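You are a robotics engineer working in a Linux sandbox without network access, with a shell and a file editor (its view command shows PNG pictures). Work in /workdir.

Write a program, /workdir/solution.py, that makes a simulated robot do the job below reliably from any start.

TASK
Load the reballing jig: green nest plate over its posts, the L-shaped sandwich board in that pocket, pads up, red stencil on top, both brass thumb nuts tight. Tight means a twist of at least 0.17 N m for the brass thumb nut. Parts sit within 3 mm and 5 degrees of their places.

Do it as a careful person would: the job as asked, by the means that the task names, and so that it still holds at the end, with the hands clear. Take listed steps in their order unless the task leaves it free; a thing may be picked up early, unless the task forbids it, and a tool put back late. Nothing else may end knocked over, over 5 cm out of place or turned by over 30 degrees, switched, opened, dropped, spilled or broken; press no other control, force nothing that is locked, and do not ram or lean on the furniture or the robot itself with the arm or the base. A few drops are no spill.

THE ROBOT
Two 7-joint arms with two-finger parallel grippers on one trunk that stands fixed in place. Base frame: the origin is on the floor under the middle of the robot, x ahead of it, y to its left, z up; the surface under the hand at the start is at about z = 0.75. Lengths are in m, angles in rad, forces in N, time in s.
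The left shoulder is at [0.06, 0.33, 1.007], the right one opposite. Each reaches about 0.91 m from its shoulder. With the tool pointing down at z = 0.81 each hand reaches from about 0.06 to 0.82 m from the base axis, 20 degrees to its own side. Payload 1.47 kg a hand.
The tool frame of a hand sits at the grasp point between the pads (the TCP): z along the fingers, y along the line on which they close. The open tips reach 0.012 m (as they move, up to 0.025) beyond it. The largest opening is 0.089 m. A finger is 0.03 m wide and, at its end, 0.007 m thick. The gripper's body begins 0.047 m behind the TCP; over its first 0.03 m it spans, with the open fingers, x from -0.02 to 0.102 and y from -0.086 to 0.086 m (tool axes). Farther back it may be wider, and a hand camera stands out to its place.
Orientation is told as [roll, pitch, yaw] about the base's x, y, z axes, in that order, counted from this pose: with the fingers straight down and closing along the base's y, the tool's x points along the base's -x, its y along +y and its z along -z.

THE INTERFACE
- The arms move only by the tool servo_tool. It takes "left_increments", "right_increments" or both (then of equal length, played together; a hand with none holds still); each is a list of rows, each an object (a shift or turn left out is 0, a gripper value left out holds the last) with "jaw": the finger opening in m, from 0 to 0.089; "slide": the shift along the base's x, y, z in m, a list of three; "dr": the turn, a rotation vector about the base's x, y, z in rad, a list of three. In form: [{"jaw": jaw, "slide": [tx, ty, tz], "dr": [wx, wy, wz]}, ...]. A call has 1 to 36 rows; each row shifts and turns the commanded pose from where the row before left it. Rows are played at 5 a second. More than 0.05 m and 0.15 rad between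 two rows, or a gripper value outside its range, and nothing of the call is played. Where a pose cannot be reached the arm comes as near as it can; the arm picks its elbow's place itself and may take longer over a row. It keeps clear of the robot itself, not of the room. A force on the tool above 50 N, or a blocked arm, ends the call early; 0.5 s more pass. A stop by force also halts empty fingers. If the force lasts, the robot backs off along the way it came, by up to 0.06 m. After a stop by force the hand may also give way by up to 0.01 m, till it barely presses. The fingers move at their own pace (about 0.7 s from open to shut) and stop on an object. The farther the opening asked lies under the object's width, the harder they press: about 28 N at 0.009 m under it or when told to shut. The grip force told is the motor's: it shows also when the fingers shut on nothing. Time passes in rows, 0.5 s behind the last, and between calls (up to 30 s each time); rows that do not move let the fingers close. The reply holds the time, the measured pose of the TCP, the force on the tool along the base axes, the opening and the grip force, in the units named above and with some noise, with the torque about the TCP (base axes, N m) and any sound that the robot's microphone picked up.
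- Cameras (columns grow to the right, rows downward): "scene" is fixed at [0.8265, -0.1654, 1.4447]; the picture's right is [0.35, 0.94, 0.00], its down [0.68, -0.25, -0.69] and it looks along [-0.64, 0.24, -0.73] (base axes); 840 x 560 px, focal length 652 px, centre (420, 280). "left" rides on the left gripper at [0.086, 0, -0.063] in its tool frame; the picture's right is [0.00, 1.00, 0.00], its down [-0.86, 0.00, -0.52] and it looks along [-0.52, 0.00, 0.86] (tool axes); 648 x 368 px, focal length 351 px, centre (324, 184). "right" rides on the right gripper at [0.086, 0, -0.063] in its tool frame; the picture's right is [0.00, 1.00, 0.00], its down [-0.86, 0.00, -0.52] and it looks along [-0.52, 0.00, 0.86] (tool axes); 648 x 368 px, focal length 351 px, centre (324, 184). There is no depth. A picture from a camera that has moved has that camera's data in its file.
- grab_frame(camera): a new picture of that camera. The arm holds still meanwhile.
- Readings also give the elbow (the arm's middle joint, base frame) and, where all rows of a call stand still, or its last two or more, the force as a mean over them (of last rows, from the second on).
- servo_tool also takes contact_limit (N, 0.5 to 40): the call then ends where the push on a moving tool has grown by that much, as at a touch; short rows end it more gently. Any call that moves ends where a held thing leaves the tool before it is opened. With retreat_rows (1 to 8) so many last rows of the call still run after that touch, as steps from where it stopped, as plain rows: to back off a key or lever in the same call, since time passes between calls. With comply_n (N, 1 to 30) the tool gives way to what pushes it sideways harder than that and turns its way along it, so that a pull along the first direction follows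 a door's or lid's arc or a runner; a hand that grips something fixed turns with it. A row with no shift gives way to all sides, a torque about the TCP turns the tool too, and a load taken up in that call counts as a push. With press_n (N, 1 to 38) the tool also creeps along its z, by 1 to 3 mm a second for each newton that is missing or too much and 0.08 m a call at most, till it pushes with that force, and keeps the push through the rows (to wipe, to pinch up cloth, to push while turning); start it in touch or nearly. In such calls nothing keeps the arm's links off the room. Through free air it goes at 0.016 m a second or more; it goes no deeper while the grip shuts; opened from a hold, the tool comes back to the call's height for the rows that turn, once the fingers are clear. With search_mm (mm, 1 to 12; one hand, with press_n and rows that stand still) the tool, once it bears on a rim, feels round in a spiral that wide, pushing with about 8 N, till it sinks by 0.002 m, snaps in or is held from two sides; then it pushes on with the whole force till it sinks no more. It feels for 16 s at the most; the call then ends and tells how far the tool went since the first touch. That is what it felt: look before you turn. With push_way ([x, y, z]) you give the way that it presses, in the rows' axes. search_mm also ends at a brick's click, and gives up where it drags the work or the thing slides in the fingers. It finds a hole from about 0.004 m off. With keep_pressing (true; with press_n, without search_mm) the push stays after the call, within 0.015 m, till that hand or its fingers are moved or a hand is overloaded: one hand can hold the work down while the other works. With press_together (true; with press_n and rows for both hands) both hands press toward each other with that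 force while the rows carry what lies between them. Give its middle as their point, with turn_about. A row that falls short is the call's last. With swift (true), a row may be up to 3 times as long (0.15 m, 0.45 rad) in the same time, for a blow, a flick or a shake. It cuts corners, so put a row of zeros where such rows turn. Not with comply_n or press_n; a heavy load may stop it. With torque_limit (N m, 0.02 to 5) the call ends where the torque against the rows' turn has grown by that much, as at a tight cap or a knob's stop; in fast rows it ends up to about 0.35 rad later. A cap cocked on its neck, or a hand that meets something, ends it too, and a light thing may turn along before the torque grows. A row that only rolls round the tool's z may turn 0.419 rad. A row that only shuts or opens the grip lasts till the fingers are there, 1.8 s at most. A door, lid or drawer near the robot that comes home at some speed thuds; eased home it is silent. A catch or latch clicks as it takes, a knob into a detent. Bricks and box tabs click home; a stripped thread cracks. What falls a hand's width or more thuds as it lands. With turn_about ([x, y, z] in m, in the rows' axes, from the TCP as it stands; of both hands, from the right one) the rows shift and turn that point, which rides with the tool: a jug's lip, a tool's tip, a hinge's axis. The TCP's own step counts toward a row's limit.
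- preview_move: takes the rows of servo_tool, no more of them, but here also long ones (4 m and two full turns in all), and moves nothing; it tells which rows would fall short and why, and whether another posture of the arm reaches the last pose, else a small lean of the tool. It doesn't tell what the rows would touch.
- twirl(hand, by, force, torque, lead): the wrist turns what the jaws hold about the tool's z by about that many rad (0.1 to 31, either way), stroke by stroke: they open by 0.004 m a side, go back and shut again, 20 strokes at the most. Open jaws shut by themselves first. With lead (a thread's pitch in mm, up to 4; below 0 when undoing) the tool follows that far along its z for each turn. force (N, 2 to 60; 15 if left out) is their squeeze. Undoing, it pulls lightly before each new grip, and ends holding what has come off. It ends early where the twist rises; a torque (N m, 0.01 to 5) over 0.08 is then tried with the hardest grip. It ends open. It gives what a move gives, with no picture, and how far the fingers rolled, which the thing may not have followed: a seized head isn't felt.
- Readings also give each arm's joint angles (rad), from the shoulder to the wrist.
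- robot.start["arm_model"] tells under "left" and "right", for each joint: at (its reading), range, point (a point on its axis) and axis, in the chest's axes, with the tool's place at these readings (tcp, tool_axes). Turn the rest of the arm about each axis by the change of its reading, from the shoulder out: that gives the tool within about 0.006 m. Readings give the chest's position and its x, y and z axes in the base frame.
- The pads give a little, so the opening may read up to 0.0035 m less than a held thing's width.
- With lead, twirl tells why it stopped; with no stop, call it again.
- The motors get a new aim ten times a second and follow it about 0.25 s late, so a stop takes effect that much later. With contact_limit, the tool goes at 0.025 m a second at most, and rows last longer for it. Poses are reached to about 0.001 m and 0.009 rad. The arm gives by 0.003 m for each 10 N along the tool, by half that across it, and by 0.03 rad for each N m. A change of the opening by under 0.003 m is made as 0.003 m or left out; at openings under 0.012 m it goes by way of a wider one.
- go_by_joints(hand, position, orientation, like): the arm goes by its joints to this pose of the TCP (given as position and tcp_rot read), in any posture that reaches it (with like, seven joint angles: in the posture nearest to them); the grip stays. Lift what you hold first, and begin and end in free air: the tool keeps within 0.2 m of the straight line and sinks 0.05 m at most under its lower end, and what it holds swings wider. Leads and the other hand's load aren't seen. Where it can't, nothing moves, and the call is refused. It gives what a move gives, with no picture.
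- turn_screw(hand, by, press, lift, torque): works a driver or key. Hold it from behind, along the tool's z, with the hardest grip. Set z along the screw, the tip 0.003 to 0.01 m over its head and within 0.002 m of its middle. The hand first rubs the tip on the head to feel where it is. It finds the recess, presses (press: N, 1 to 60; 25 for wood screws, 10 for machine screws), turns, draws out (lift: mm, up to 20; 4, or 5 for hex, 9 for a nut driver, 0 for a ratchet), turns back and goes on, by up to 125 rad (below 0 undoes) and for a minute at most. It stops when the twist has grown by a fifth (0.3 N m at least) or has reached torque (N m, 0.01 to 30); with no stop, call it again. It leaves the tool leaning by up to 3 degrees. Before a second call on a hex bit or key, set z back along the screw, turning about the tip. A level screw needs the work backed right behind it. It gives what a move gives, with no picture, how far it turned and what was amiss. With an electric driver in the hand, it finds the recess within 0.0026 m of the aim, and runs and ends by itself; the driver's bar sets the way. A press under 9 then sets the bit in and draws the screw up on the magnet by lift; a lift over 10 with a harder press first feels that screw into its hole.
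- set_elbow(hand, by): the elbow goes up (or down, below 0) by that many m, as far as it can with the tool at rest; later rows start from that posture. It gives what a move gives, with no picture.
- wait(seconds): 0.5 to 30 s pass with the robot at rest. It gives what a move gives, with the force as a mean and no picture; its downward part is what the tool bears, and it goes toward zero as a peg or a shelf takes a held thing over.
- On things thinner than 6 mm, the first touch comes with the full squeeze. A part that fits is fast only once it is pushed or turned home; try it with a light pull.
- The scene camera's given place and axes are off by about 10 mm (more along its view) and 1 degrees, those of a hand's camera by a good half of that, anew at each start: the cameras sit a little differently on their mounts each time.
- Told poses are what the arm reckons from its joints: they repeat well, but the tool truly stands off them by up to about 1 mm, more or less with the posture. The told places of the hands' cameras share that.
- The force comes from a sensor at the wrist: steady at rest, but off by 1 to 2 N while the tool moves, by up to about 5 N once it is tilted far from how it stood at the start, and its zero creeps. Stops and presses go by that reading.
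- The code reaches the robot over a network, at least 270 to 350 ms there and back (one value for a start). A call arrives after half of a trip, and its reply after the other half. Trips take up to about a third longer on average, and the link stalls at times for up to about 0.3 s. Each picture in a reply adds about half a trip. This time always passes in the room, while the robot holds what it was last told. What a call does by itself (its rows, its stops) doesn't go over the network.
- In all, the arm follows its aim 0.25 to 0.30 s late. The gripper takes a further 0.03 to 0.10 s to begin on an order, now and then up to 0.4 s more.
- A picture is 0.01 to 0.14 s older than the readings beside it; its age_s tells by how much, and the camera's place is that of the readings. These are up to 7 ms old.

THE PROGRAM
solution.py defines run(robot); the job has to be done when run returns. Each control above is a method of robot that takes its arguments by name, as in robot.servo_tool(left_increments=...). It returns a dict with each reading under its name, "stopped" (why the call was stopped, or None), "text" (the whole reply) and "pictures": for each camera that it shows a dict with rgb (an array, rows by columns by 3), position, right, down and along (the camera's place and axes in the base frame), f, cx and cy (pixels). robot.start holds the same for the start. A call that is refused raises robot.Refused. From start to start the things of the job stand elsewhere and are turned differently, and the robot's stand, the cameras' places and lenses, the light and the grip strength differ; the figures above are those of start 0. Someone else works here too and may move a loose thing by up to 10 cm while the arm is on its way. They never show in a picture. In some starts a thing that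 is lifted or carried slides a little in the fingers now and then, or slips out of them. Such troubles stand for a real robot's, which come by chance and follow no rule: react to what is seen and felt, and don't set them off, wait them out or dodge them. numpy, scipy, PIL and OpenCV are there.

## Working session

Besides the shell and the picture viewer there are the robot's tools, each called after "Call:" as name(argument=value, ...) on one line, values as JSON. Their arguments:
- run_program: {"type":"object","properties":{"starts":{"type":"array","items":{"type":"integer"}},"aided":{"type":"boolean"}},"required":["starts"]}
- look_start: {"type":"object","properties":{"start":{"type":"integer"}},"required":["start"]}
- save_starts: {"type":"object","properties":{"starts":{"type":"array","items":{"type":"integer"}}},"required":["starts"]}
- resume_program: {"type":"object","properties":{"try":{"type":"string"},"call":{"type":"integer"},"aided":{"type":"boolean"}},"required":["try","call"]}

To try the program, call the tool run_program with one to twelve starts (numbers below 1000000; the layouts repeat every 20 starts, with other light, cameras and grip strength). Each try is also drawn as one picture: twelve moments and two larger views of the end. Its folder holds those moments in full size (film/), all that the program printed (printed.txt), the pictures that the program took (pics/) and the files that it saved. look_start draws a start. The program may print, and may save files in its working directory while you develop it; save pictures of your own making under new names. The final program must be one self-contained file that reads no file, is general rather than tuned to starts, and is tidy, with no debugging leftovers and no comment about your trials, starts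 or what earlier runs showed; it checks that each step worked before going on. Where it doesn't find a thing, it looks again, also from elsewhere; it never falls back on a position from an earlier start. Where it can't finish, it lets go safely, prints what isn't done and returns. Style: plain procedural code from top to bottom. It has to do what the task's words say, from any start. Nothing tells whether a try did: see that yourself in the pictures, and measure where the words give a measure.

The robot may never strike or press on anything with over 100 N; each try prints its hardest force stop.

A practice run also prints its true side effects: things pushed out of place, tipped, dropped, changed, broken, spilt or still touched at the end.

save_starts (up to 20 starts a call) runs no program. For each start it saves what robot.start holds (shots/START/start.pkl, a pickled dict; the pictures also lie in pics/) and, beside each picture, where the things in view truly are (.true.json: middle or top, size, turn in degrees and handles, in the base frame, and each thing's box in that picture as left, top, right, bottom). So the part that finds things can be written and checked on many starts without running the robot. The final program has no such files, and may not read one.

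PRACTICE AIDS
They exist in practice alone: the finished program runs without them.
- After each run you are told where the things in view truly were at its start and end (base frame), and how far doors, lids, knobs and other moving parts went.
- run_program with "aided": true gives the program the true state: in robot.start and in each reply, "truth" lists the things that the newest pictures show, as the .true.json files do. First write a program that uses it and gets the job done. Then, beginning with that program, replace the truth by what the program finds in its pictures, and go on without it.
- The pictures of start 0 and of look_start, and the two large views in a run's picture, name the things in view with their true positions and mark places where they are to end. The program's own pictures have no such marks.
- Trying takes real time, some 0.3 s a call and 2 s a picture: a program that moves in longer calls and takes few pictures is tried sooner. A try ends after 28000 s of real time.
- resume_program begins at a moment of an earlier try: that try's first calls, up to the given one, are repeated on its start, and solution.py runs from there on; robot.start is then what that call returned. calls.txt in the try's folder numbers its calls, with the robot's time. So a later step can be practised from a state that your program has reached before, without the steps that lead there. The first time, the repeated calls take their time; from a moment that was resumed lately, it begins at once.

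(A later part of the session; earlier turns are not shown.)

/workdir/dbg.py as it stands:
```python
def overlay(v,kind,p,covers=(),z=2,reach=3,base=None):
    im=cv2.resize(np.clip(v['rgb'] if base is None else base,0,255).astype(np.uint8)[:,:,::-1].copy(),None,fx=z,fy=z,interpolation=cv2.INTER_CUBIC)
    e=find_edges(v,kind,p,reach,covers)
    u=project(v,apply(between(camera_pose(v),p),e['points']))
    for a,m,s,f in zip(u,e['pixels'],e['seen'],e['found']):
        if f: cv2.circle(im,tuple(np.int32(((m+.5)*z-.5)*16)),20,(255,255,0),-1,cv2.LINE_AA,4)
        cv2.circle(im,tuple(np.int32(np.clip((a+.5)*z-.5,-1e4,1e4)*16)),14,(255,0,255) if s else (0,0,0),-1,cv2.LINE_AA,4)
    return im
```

```bash
cd /workdir; ls; cat build.sh; wc -l src/*.py; cat src/a_geom.py src/b_vision.py
```

```text
base.py
build.sh
cal2.pkl
dbg.py
dev.py
e1.py
e2.py
e3.py
fit0.py
lib.py
m.py
pics
runs
shots
solution.py
src
start0
t1.py
t2.py
t3.py
t4.py
t5.py
t6.py
t7.py
t8.py
t9.py
v
x1.py
#!/bin/bash
cd /workdir
if [ "$1" = final ]; then cat src/*.py | grep -v '^ *DEBUG(' > solution.py; else cat src/*.py dbg.py dev.py > solution.py; fi
python -c "import ast;ast.parse(open('solution.py').read())" && python -m pyflakes solution.py 2>/dev/null; wc -l solution.py
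   84 src/a_geom.py
  244 src/b_vision.py
  134 src/c_motion.py
  104 src/d_look.py
  115 src/e_find.py
  238 src/f_handle.py
  919 total
"""Load the reballing jig: nest plate, sandwich board, stencil, then two thumb nuts.

Things are found by colour and measured by fitting their known outlines to the
edges in the pictures. Poses are 4 x 4 matrices in the base frame. A thing's own
frame lies in the middle of its underside, with x toward its large hole, thick
post or wide end. A hand's frame lies at its TCP, with z up along the fingers, y
along their closing line and the camera on the -x side.
"""
import math

import cv2
import numpy as np
from scipy.ndimage import map_coordinates
from scipy.spatial.transform import Rotation

HANDS = ("left", "right")
TABLE = 0.75
SHOULDER = {"left": np.array([0.06, 0.33, 1.007]), "right": np.array([0.06, -0.33, 1.007])}
CAMERA_ON_HAND = np.array([-0.086, 0.0, 0.063])

# Length, width and height of each kind of thing, and other measures of the kit.
SIZE = {"jig": (0.106, 0.074, 0.018), "nest": (0.100, 0.056, 0.0106),
        "board": (0.046, 0.030, 0.0046), "stencil": (0.100, 0.056, 0.0078),
        "nut": (0.024, 0.024, 0.014)}
POST_X = 0.039
POST_TOP = 0.047
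# Where each thing belongs, in the jig's frame.
SEAT = {"jig": (0, 0, 0), "nest": (0, 0, 0.018), "board": (0, 0, 0.024), "stencil": (0, 0, 0.0286),
        "nut 1": (POST_X, 0, 0.0364), "nut 2": (-POST_X, 0, 0.0364)}

state = {}


# ---------------------------------------------------------------- geometry

def frame(position=(0, 0, 0), turn=(0, 0, 0)):
    """The pose with this position and rotation vector."""
    pose = np.eye(4)
    pose[:3, :3] = Rotation.from_rotvec(turn).as_matrix()
    pose[:3, 3] = position
    return pose


def level(x, y, z, yaw):
    return frame((x, y, z), (0, 0, yaw))


def shifted(pose, shift):
    return frame(shift) @ pose


def apply(pose, points):
    return np.asarray(points) @ pose[:3, :3].T + pose[:3, 3]


def between(a, b):
    """Pose b as seen from pose a."""
    return np.linalg.inv(a) @ b


def turn_of(pose):
    return Rotation.from_matrix(pose[:3, :3]).as_rotvec()


def yaw_of(pose):
    return math.atan2(-pose[0, 1], pose[1, 1])


def tilt_of(pose):
    return math.acos(min(1.0, abs(pose[2, 2])))


def wrap(angle):
    return (angle + math.pi) % (2 * math.pi) - math.pi


def gap(a, b):
    """The level distance between two poses."""
    return float(np.linalg.norm(a[:2, 3] - b[:2, 3]))


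def kind_of(name):
    return name.split()[0]


# ---------------------------------------------------------------- outlines

def straight_edge(a, b, count, top, foot, margin=2.5):
    """Samples (x, y, outward normal, top z, foot z) in mm; the solid lies to the left of a -> b."""
    a, b = np.array(a, float), np.array(b, float)
    length = np.linalg.norm(b - a)
    way = (b - a) / length
    points = a + np.linspace(margin, length - margin, count)[:, None] * way
    return np.c_[points, np.tile([way[1], -way[0], top, foot], (count, 1))]


def round_edge(x, radius, count, top, foot, side):
    angle = np.arange(count) * 2 * math.pi / count
    normal = np.c_[np.cos(angle), np.sin(angle)]
    return np.c_[radius * normal + [x, 0], side * normal, np.tile([top, foot], (count, 1))]


def polygon_edges(corners, spacing, top, foot, margin):
    ends = zip(corners, corners[1:] + corners[:1])
    return [straight_edge(a, b, round(math.dist(a, b) / spacing), top, foot, margin) for a, b in ends]


def plate_edges(top, middle_top, middle_width):
    edges = [round_edge(39, 5.3, 24, top, top, -1), round_edge(-39, 3.3, 16, top, top, -1)]
    for s in (1, -1):
        edges += [straight_edge((s * 50, -s * 28), (s * 50, s * 28), 24, top, 0),
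                  straight_edge((s * 50, s * 28), (s * 29, s * 28), 8, top, 0),
                  straight_edge((-s * 29, s * 28), (-s * 50, s * 28), 8, top, 0),
                  straight_edge((s * 29, s * middle_width / 2), (-s * 29, s * middle_width / 2), 20, middle_top, 0, 5)]
    return edges


def make_outlines():
    edges = {
        "jig": polygon_edges([(-53, -37), (53, -37), (53, 37), (-53, 37)], 2.6, 17.5, 17.0, 4),
        "nest": plate_edges(10.6, 6.0, 55.0),
        "stencil": plate_edges(7.6, 7.6, 55.6) + polygon_edges([(-29, -21), (-29, 21), (29, 21), (29, -21)], 3.6, 7.6, 0.4, 6),
        "board": polygon_edges([(-23, -3), (-1, -3), (-1, -15), (23, -15), (23, 15), (-23, 15)], 1.5, 4.6, 2.0, 2.0),
        "nut": [round_edge(0, 3.4, 24, 13.6, 13.6, -1), round_edge(0, 12, 60, 13.8, 4.5, 1)],
    }
    return {kind: np.vstack(parts) * [1e-3, 1e-3, 1, 1, 1e-3, 1e-3] for kind, parts in edges.items()}


OUTLINE = make_outlines()
FACE_GRID = np.array([[(x, y, 4.6) for x in np.linspace(-22, 22, 111)] for y in np.linspace(-14, 14, 71)]) / 1000
ON_FACE = (FACE_GRID[..., 0] > 0) | (FACE_GRID[..., 1] > -0.002)
WOOD = np.array([190, 160, 106], np.float32)
# Mixes of red, green and blue that are high on a thing and low on what lies round it.
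MIX = {"jig": (-0.5, 0, 0.5), "nest": (-0.643, 1, -0.357), "stencil": (0.643, -1, 0.357),
       "board": (-0.26, -0.51, 0.47), "nut": (0, 0.66, -1), "bright": (0.13, 0.13, 0.13)}
# How far a fit may shift and turn a thing about its own axes.
LYING = np.array([0.05, 0.05, 1e-6, 1e-6, 1e-6, 0.5])
LEVEL = np.array([0.05, 0.05, 0.003, 1e-6, 1e-6, 0.5])
LOOSE = np.array([0.05, 0.05, 0.02, 0.2, 0.2, 0.5])


# ---------------------------------------------------------------- pictures

def make_view(camera, picture):
    """A picture with its colours scaled so that the bench always looks the same."""
    rgb = picture["rgb"].astype(np.float32)
    few = rgb[::3, ::3].reshape(-1, 3) + 1
    r, g, b = few.T
    wood = (r > 60) & (g > 0.62 * r) & (g < 0.99 * r) & (b > 0.35 * g) & (b < 0.82 * g)
    if wood.mean() > 0.05:
        rgb = rgb * (WOOD / np.median(few[wood], axis=0))
    axes = np.array([picture["right"], picture["down"], picture["along"]]).T
    told = frame(picture["position"], Rotation.from_matrix(axes).as_rotvec())
    return {"camera": camera, "rgb": rgb, "told": told, "f": picture["f"], "layers": {}, "covers": [],
            "centre": np.array([picture["cx"], picture["cy"]]) - 0.5}


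def camera_pose(view):
    return view["told"] @ state["camera error"][view["camera"]]


def colour_mask(view, kind):
    rgb = cv2.GaussianBlur(view["rgb"], (0, 0), 0.8)
    r, g, b = np.moveaxis(rgb / (rgb.mean(axis=2, keepdims=True) + 10), 2, 0)
    green = g - 0.643 * r - 0.357 * b
    mask = {"nest": green > 0.18,
            "stencil": green < -0.35,
            "board": (b - np.maximum(r, g) > 0.16) & (green < 0.18),
            "nut": (0.66 * g - b > 0.14) & (green > -0.35) & (green < 0.18) & (r > g - 0.1),
            "jig": (b - r > -0.15) & (b - r < 0.35) & (abs(green) < 0.1) & (rgb.mean(axis=2) > 45)}[kind]
    return mask.astype(np.uint8)


def sample(view, pixels, name, mask=False, fill=1):
    """One mix of a view's colours, or a colour mask, at these pixels; dark spots up to fill wide are filled in."""
    key = name, mask, fill
    if key not in view["layers"]:
        layer = np.float32(colour_mask(view, name)) if mask else view["rgb"] @ np.float32(MIX[name])
        brush = cv2.getStructuringElement(cv2.MORPH_ELLIPSE, (fill, fill))
        view["layers"][key] = cv2.morphologyEx(cv2.GaussianBlur(layer, (0, 0), 0.8), cv2.MORPH_CLOSE, brush)
    return map_coordinates(view["layers"][key], [pixels[..., 1], pixels[..., 0]], order=1, mode="nearest")


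def project(view, points):
    """Pixels of points that are given in the camera's frame."""
    return points[:, :2] / np.maximum(points[:, 2:], 1e-3) * view["f"] + view["centre"]


def on_plane(view, pixels, height):
    """Where the rays through these pixels meet a level plane."""
    camera = camera_pose(view)
    rays = np.c_[(pixels - view["centre"]) / view["f"], np.ones(len(pixels))] @ camera[:3, :3].T
    return camera[:2, 3] + rays[:, :2] * ((height - camera[2, 3]) / np.minimum(rays[:, 2:], -1e-3))


def box_of(name, pose):
    length, width, height = SIZE[kind_of(name)]
    return pose, np.array([-length / 2, -width / 2, 0]), np.array([length / 2, width / 2, height])


def covered(eye, points, boxes):
    """Which points have one of the boxes (pose, low corner, high corner) before them."""
    hidden = np.zeros(len(points), bool)
    for pose, low, high in boxes:
        inverse = np.linalg.inv(pose)
        start = apply(inverse, eye)
        way = apply(inverse, points) - start + 1e-12
        a, b = (low - start) / way, (high - start) / way
        enter, leave = np.minimum(a, b).max(axis=1), np.maximum(a, b).min(axis=1)
        hidden |= (enter < leave) & (enter > 0) & (enter < 0.99)
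    return hidden


def find_edges(view, kind, pose, reach, covers=()):
    """Search across the projected outline, up to reach pixels, for the thing's edge."""
    outline = OUTLINE[kind]
    camera = camera_pose(view)
    to_camera = between(camera, pose)
    eye = between(pose, camera)[:3, 3]
    outward = np.c_[outline[:, 2:4], np.zeros(len(outline))]
    wall_seen = ((eye[:2] - outline[:, :2]) * outline[:, 2:4]).sum(axis=1) > 0
    points = np.c_[outline[:, :2], np.where(wall_seen, outline[:, 5], outline[:, 4])]
    pixels = project(view, apply(to_camera, points))
    along = project(view, apply(to_camera, points + 1e-4 * np.cross([0, 0, 1], outward))) - pixels
    along /= np.linalg.norm(along, axis=1)[:, None] + 1e-12
    normal = np.c_[-along[:, 1], along[:, 0]]
    rows, columns = view["rgb"].shape[:2]
    seen = (pixels > 4).all(axis=1) & (pixels < [columns - 5, rows - 5]).all(axis=1)
    boxes = view["covers"] + list(covers)
    seen &= ~covered(camera[:3, 3], apply(pose, points), boxes)

    steps = np.arange(-reach - 1, reach + 1.01, 0.5)
    grid = (pixels[:, None, None] + normal[:, None, None] * steps[None, None, :, None]
            + along[:, None, None] * np.array([-1.5, 0, 1.5])[None, :, None, None])
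    pad_rows = int(0.005 * view["f"] / max(to_camera[2, 3], 0.08)) | 1 if kind == "board" else 1
    profile = sample(view, grid, kind, fill=pad_rows).mean(axis=1)
    if kind == "nut":
        bore = np.hypot(outline[:, 0], outline[:, 1]) < 0.006
        profile[bore] = sample(view, grid[bore], "bright").mean(axis=1)
    inside, outside = (sample(view, grid[:, 1, 2:-2] + way * normal[:, None], kind, True, pad_rows) for way in (-2, 2.5))
    drop, steps = profile[:, :-2] - profile[:, 2:], steps[1:-1]
    before, peak, after = drop[:, :-2], drop[:, 1:-1], drop[:, 2:]
    merit = np.where((peak >= before) & (peak >= after), peak, 0) * np.exp(-0.5 * (steps[1:-1] / reach) ** 2)
    merit *= (0.15 + inside) * (1.15 - outside)
    best = np.arange(len(outline)), merit.argmax(axis=1)
    bend = np.minimum(before[best] - 2 * peak[best] + after[best], -1e-6)
    offset = steps[1:-1][best[1]] + 0.25 * (before[best] - after[best]) / bend
    found = seen & (merit[best] > 0) & (peak[best] > 2.0)
    offset = np.where(found, offset, 0)
    return {"points": points, "normal": normal, "pixels": pixels + normal * offset[:, None],
            "offset": offset, "seen": seen, "found": found}


def edge_errors(view, pose, edges):
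    """Pixel errors of the found edges, and their change with the thing's and the camera's pose."""
    found = edges["found"]
    points, normal = edges["points"][found], edges["normal"][found]
    to_camera = between(camera_pose(view), pose)
    ahead = apply(to_camera, points)
    error = ((project(view, ahead) - edges["pixels"][found]) * normal).sum(axis=1)
    slope = np.c_[normal, -(normal * ahead[:, :2]).sum(axis=1) / ahead[:, 2]] * view["f"] / ahead[:, 2:]
    own = slope @ to_camera[:3, :3]
    return error, np.c_[own, np.cross(points, own)], -np.c_[slope, np.cross(ahead, slope)]


def fit(view, kind, guess, freedom=LYING, reaches=(10, 5, 3, 2.5), covers=()):
    """Fit a thing's outline to a view. Gives the pose and the share of its outline that agrees."""
    freedom = freedom * [1, 1, 1, 1, 1, 1e-6 if kind == "nut" else 1]
    change, pose = np.zeros(6), guess
    for reach in reaches:
        edges = find_edges(view, kind, pose, reach, covers)
        for _ in range(4):
            error, slope, _ = edge_errors(view, pose, edges)
            weighted = slope.T / (1 + (error / max(0.5, reach / 5)) ** 2)
            change -= np.linalg.solve(weighted @ slope + np.diag(freedom ** -2.0),
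                                      weighted @ error + change / freedom ** 2)
            pose = guess @ frame(change[:3], change[3:])
    edges = find_edges(view, kind, pose, 3, covers)
    agree = edges["found"] & (abs(edges["offset"]) < 1.3)
    return pose, agree.sum() / max(edges["seen"].sum(), 30)


def pad_pattern(view, pose):
    """The board's top face as a view shows it: blurred, and sharp."""
    pixels = project(view, apply(between(camera_pose(view), pose), FACE_GRID.reshape(-1, 3)))
    face = sample(view, pixels, "bright").reshape(ON_FACE.shape) * ON_FACE
    return cv2.GaussianBlur(face, (0, 0), 2.5)[ON_FACE], face[ON_FACE]


def fit_pads(view, pose):
    """Refine the board's pose by its pattern of pads, as seen on the bench. Also gives how alike the patterns are."""
    shading = np.c_[np.ones(ON_FACE.sum()), FACE_GRID[ON_FACE][:, :2]]
    for sharp, steps in ((0, np.diag([2e-4, 2e-4, 0, 0, 0, 1e-2])), (1, np.diag([1e-4] * 3 + [5e-3] * 3))):
        light = np.c_[shading, shading * state["pads"][sharp][:, None]]
        for _ in range(10):
            slopes = [pad_pattern(view, pose @ frame(step[:3], step[3:]))[sharp]
                      - pad_pattern(view, pose @ frame(-step[:3], -step[3:]))[sharp] for step in steps]
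            solved = np.linalg.lstsq(np.c_[np.transpose(slopes), light], -pad_pattern(view, pose)[sharp], rcond=None)[0]
            change = 2 * steps @ solved[:6]
            pose = pose @ frame(change[:3], change[3:])
    return pose, np.corrcoef(pad_pattern(view, pose)[1], state["pads"][1])[0, 1]


def detect(view, kind, height=TABLE):
    """Every thing of this kind that a view shows lying at this height, as (share, pose), best first."""
    length, width, top = SIZE[kind]
    camera = camera_pose(view)
    scale = view["f"] / (camera[2, 3] - height) * 0.8
    brush = np.ones((max(3, int(0.004 * scale) | 1),) * 2, np.uint8)
    mask = cv2.morphologyEx(colour_mask(view, kind), cv2.MORPH_OPEN if kind == "jig" else cv2.MORPH_CLOSE, brush)
    found = []
    for contour in cv2.findContours(mask, cv2.RETR_EXTERNAL, cv2.CHAIN_APPROX_NONE)[0]:
        if len(contour) < 20:
            continue
        ground = on_plane(view, contour[:, 0].astype(float), height + top * (1.0 if kind == "jig" else 0.6))
        centre, sides, angle = cv2.minAreaRect(ground.astype(np.float32))
        if not (0.7 * length < max(sides) < 1.15 * length + 0.015 and 0.6 * width < min(sides) < 1.15 * width + 0.015):
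            continue
        yaw = math.radians(angle) + (math.pi / 2 if sides[1] > sides[0] else 0)
        turns = {"nut": [0], "jig": [0], "board": np.arange(12) * math.pi / 6}.get(kind, [0, math.pi])
        span = 0.008 * view["f"] / math.dist(camera[:3, 3], (*centre, height))
        reaches = (max(5, round(span)), max(4, round(span / 2)), 3, 2.5)
        fits = [fit(view, kind, level(*centre, height, yaw + turn), LEVEL, reaches) for turn in turns]
        pose, share = max(fits, key=lambda item: item[1])
        ray = pose[:3, 3] - camera[:3, 3]
        found.append((share, shifted(pose, ray * (height - pose[2, 3]) / ray[2])))
    return sorted(found, key=lambda item: -item[0])
```

```bash
cd /workdir; cat src/c_motion.py src/d_look.py
```

```text
# ---------------------------------------------------------------- moving

CARRY_HEIGHT = 0.84
CRUISE_HEIGHT = 0.90
WIDE_OPEN = 0.089


def note(reply):
    state["reply"] = reply
    return reply


def reading(hand, name):
    return state["reply"][f"{hand}_{name}"]


def hand_pose(hand):
    """The hand's pose, in the frame that its own pictures are told in."""
    turn = Rotation.from_euler("xyz", reading(hand, "tcp_rot")).as_rotvec()
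    return frame(reading(hand, "position") + state["offset"][hand], turn)


def tip_depth(opening):
    """How far the finger tips reach below the TCP."""
    return math.sqrt(0.055 ** 2 - (opening / 2 - 0.0095) ** 2) - 0.030


def bearing(hand, pose):
    x, y = pose[:2, 3] - SHOULDER[hand][:2]
    return math.atan2(y, x)


def wrist_roll(hand, pose):
    """The last joint's angle that a pose needs, counted like the yaw."""
    return wrap(yaw_of(pose) - bearing(hand, pose) - math.pi)


def strain(hand, pose):
    """Near 0 for an easy pose of the arm; over 1 for one that it can't be trusted to reach."""
    x, y, z = apply(pose, [0, 0, 0.247]) - SHOULDER[hand]
    stretch = math.hypot(math.hypot(x, y) - 0.076, z)
    return max((stretch - 0.42) / 0.215, (0.48 - math.hypot(x, y)) / 0.25, abs(wrist_roll(hand, pose)) - 1.85, 0)


def play(hand, rows, **options):
    for first in range(0, len(rows), 36):
        reply = note(state["robot"].servo_tool(**{hand + "_increments": rows[first:first + 36]}, **options))
        if reply["stopped"]:
            break
    return reply


def move(hand, goal, opening=None, step=0.035, **options):
    """Go straight to a pose; the wrist turns the way round that keeps it within its range."""
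    start = hand_pose(hand)
    roll = reading(hand, "joint angles")[6] * (1 if hand == "left" else -1)
    roll += wrap(wrist_roll(hand, start) - roll)
    swing = wrist_roll(hand, goal) - roll + bearing(hand, goal) - bearing(hand, start)
    leans = [turn_of(level(0, 0, 0, -yaw_of(pose)) @ pose) for pose in (start, goal)]
    way = goal[:3, 3] - start[:3, 3]
    count = max(1, math.ceil(np.linalg.norm(way) / step), math.ceil(math.hypot(swing, math.dist(*leans)) / 0.13))
    turns = [level(0, 0, 0, yaw_of(start) + swing * part) @ frame(turn=leans[0] + (leans[1] - leans[0]) * part)
             for part in np.linspace(0, 1, count + 1)]
    rows = [{"slide": (way / count).tolist(), "dr": turn_of(b @ a.T).tolist()} for a, b in zip(turns, turns[1:])]
    if opening is not None:
        rows[0]["jaw"] = opening
    return play(hand, rows + [{"slide": [0, 0, 0]}], **options)


def align(hand, goal):
    """Go to a near pose and take out what the servo leaves over."""
    for _ in range(4):
        move(hand, goal, step=0.01)
        left_over = between(goal, hand_pose(hand))
        if np.linalg.norm(left_over[:2, 3]) < 0.0004 and np.linalg.norm(turn_of(left_over)) < 0.008:
            break


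def rise(hand, by, step=0.02, **options):
    count = max(1, math.ceil(abs(by) / step))
    return play(hand, [{"slide": [0, 0, by / count]}] * count + [{"slide": [0, 0, 0]}], **options)


def lower(hand, height, force, step=0.002):
    """Go straight down to a height, or till something is touched. Gives the height reached."""
    rise(hand, height - hand_pose(hand)[2, 3], step, contact_limit=force)
    return hand_pose(hand)[2, 3]


def set_opening(hand, opening):
    play(hand, [{"jaw": opening}])
    play(hand, [{"slide": [0, 0, 0]}])
    return reading(hand, "grip_width")


def at_height(pose, height):
    return shifted(pose, [0, 0, height - pose[2, 3]])


def park(hand):
    """Take a hand out of the way and out of the scene camera's view, with its arm in an easy posture."""
    if hand in state["parked"]:
        return
    side = 1 if hand == "left" else -1
    here = hand_pose(hand)
    if here[2, 3] < CRUISE_HEIGHT:
        rise(hand, CRUISE_HEIGHT - here[2, 3])
    place = [0.33, side * 0.42, 1.08]
    heading = bearing(hand, frame(place))
    move(hand, level(*place, heading + math.pi))
    try:
        note(state["robot"].go_by_joints(hand=hand, position=place, orientation=[0, 0, wrap(heading + math.pi)],
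                                         like=[-side * heading, -0.3, 0, 2.3, 0, 1.1, 0]))
    except state["robot"].Refused:
        print(f"The {hand} arm keeps its posture.")
    state["parked"].add(hand)


def travel(hand, goal, opening=None, height=CRUISE_HEIGHT):
    """Go up, across and down to a pose, with the other hand out of the way."""
    park(HANDS[hand == "left"])
    state["parked"].discard(hand)
    here = hand_pose(hand)
    if gap(here, goal) < 0.05:
        height = CARRY_HEIGHT
    if here[2, 3] < height - 0.005:
        if rise(hand, height - here[2, 3])["stopped"]:
            return False
    if goal[2, 3] < height - 0.005:
        if move(hand, at_height(goal, height), opening)["stopped"]:
            return False
    return not move(hand, goal, opening)["stopped"]


# ---------------------------------------------------------------- looking

def look(camera):
    """A new view. What a hand's fingers hide is marked in it."""
    view = make_view(camera, state["robot"].grab_frame(camera=camera)["pictures"][camera])
    if camera in HANDS:
        state["offset"][camera] += view["told"][:3, 3] - apply(hand_pose(camera), CAMERA_ON_HAND)
        opening = reading(camera, "grip_width")
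        for side in (1, -1):
            inner, outer = side * (opening / 2 + 0.001), side * (opening / 2 + 0.03)
            view["covers"].append((hand_pose(camera), np.array([-0.017, min(inner, outer), -tip_depth(opening) - 0.001]),
                                   np.array([0.017, max(inner, outer), 0.05])))
    return view


def seat_of(name):
    return state["things"]["jig"] @ frame(SEAT[name])


def top_of_stack():
    """The largest thing that is seen from above on the jig."""
    return [name for name in ("jig", "nest", "stencil") if name in state["loaded"]][-1]


def stack_covers():
    """Boxes round the posts and the nuts on them."""
    posts = [(state["things"]["jig"], np.array([x - 0.005, -0.005, 0.018]), np.array([x + 0.005, 0.005, POST_TOP]))
             for x in (POST_X, -POST_X)]
    return posts + [box_of(name, seat_of(name)) for name in state["loaded"] if kind_of(name) == "nut"]


def viewpoint(hand, target, height, yaw):
    """The easiest pose near this yaw from which a hand's camera has the target well in sight."""
    back = 0.3 * (height - CARRY_HEIGHT)
    poses = [level(*target[:2, 3], height, yaw + turn) @ frame((-back, 0, 0)) for turn in (0, 0.35, -0.35, 0.7, -0.7)]
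    for pull in np.arange(0, 0.3, 0.02):
        for pose in poses:
            toward = np.append(np.array([0.45, SHOULDER[hand][1] / 2]) - pose[:2, 3], 0)
            pose = shifted(pose, pull * toward / np.linalg.norm(toward))
            if strain(hand, pose) < 0.95:
                return pose
    return pose


def nearer_hand(pose):
    return min(HANDS, key=lambda hand: abs(math.dist(pose[:2, 3], SHOULDER[hand][:2]) - 0.45))


def calibrate(hand):
    """Find how the hand's camera sits on its mount, from views of one plate from all round."""
    loose = [name for name in ("nest", "stencil") if name not in state["loaded"]]
    name = min(loose or ["stencil"], key=lambda name: math.dist(state["things"][name][:2, 3], SHOULDER[hand][:2]))
    target, sightings = state["things"][name], []
    for roll, height, aside in ((2.4, 0.93, 0), (1.2, 0.85, 0), (0, 0.92, 0.06), (0, 0.92, -0.06), (-1.2, 0.93, 0), (-2.4, 0.85, 0)):
        yaw = bearing(hand, target) + math.pi + roll
        travel(hand, viewpoint(hand, level(*target[:3, 3], yaw) @ frame((0, aside, 0)), height, yaw), WIDE_OPEN)
        view = look(hand)
        fits = [fit(view, name, pose, LOOSE) for _, pose in detect(view, name, target[2, 3])]
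        pose, share = max(fits, key=lambda item: item[1], default=(None, 0))
        if share < 0.6:
            return False
        if not sightings:
            target = level(*pose[:2, 3], target[2, 3], yaw_of(pose))
        sightings.append((view, find_edges(view, name, pose, 2.5)))

    spread = np.array([0.02] * 3 + [0.03] * 3 + [1.0] * 3)
    change, guess = np.zeros(9), target
    for tolerance in (20, 10, 5, 2, 1, 0.5, 0.5, 0.5):
        terms = [edge_errors(view, target, edges) for view, edges in sightings]
        error = np.concatenate([term[0] for term in terms])
        slope = np.vstack([np.c_[by_camera, by_thing[:, [0, 1, 5]]] for _, by_thing, by_camera in terms])
        weighted = slope.T / (1 + (error / tolerance) ** 2)
        change -= np.linalg.solve(weighted @ slope + np.diag(spread ** -2.0), weighted @ error + change / spread ** 2)
        state["camera error"][hand] = frame(change[:3], change[3:6])
        target = guess @ level(change[6], change[7], 0, change[8])
    worst = max(np.median(abs(term[0])) for term in terms)
    print(f"The {hand} camera fits its views to {worst:.2f} px.")
    if worst > 1.0:
        state["camera error"][hand] = np.eye(4)
        return False
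    state["things"][name] = target
    return True


def thick_post_ahead(view, jig):
    """Above 0 where the post on the jig's +x side shows the edges of the thick shank."""
    camera = camera_pose(view)
    eye = between(jig, camera)[:3, 3]
    heights = np.linspace(0.021, 0.032, 12)
    vote = 0.0
    for side in (1, -1):
        foot = np.array([side * POST_X, 0, 0])
        across = np.cross(eye - foot, [0, 0, 1])
        across /= np.linalg.norm(across)
        offsets = np.arange(-0.007, 0.00701, 0.00025)
        points = foot + offsets[:, None, None] * across + heights[None, :, None] * np.array([0, 0, 1])
        pixels = project(view, apply(between(camera, jig), points.reshape(-1, 3)))
        profile = sample(view, pixels, "bright")
        steps = abs(np.gradient(np.log(profile.reshape(len(offsets), -1) + 5).mean(axis=1)))
        wide, narrow = (steps[abs(abs(offsets) - radius) < 0.0007].mean() for radius in (0.005, 0.003))
        vote += side * (wide - narrow) / (wide + narrow + 0.002)
    return vote
```

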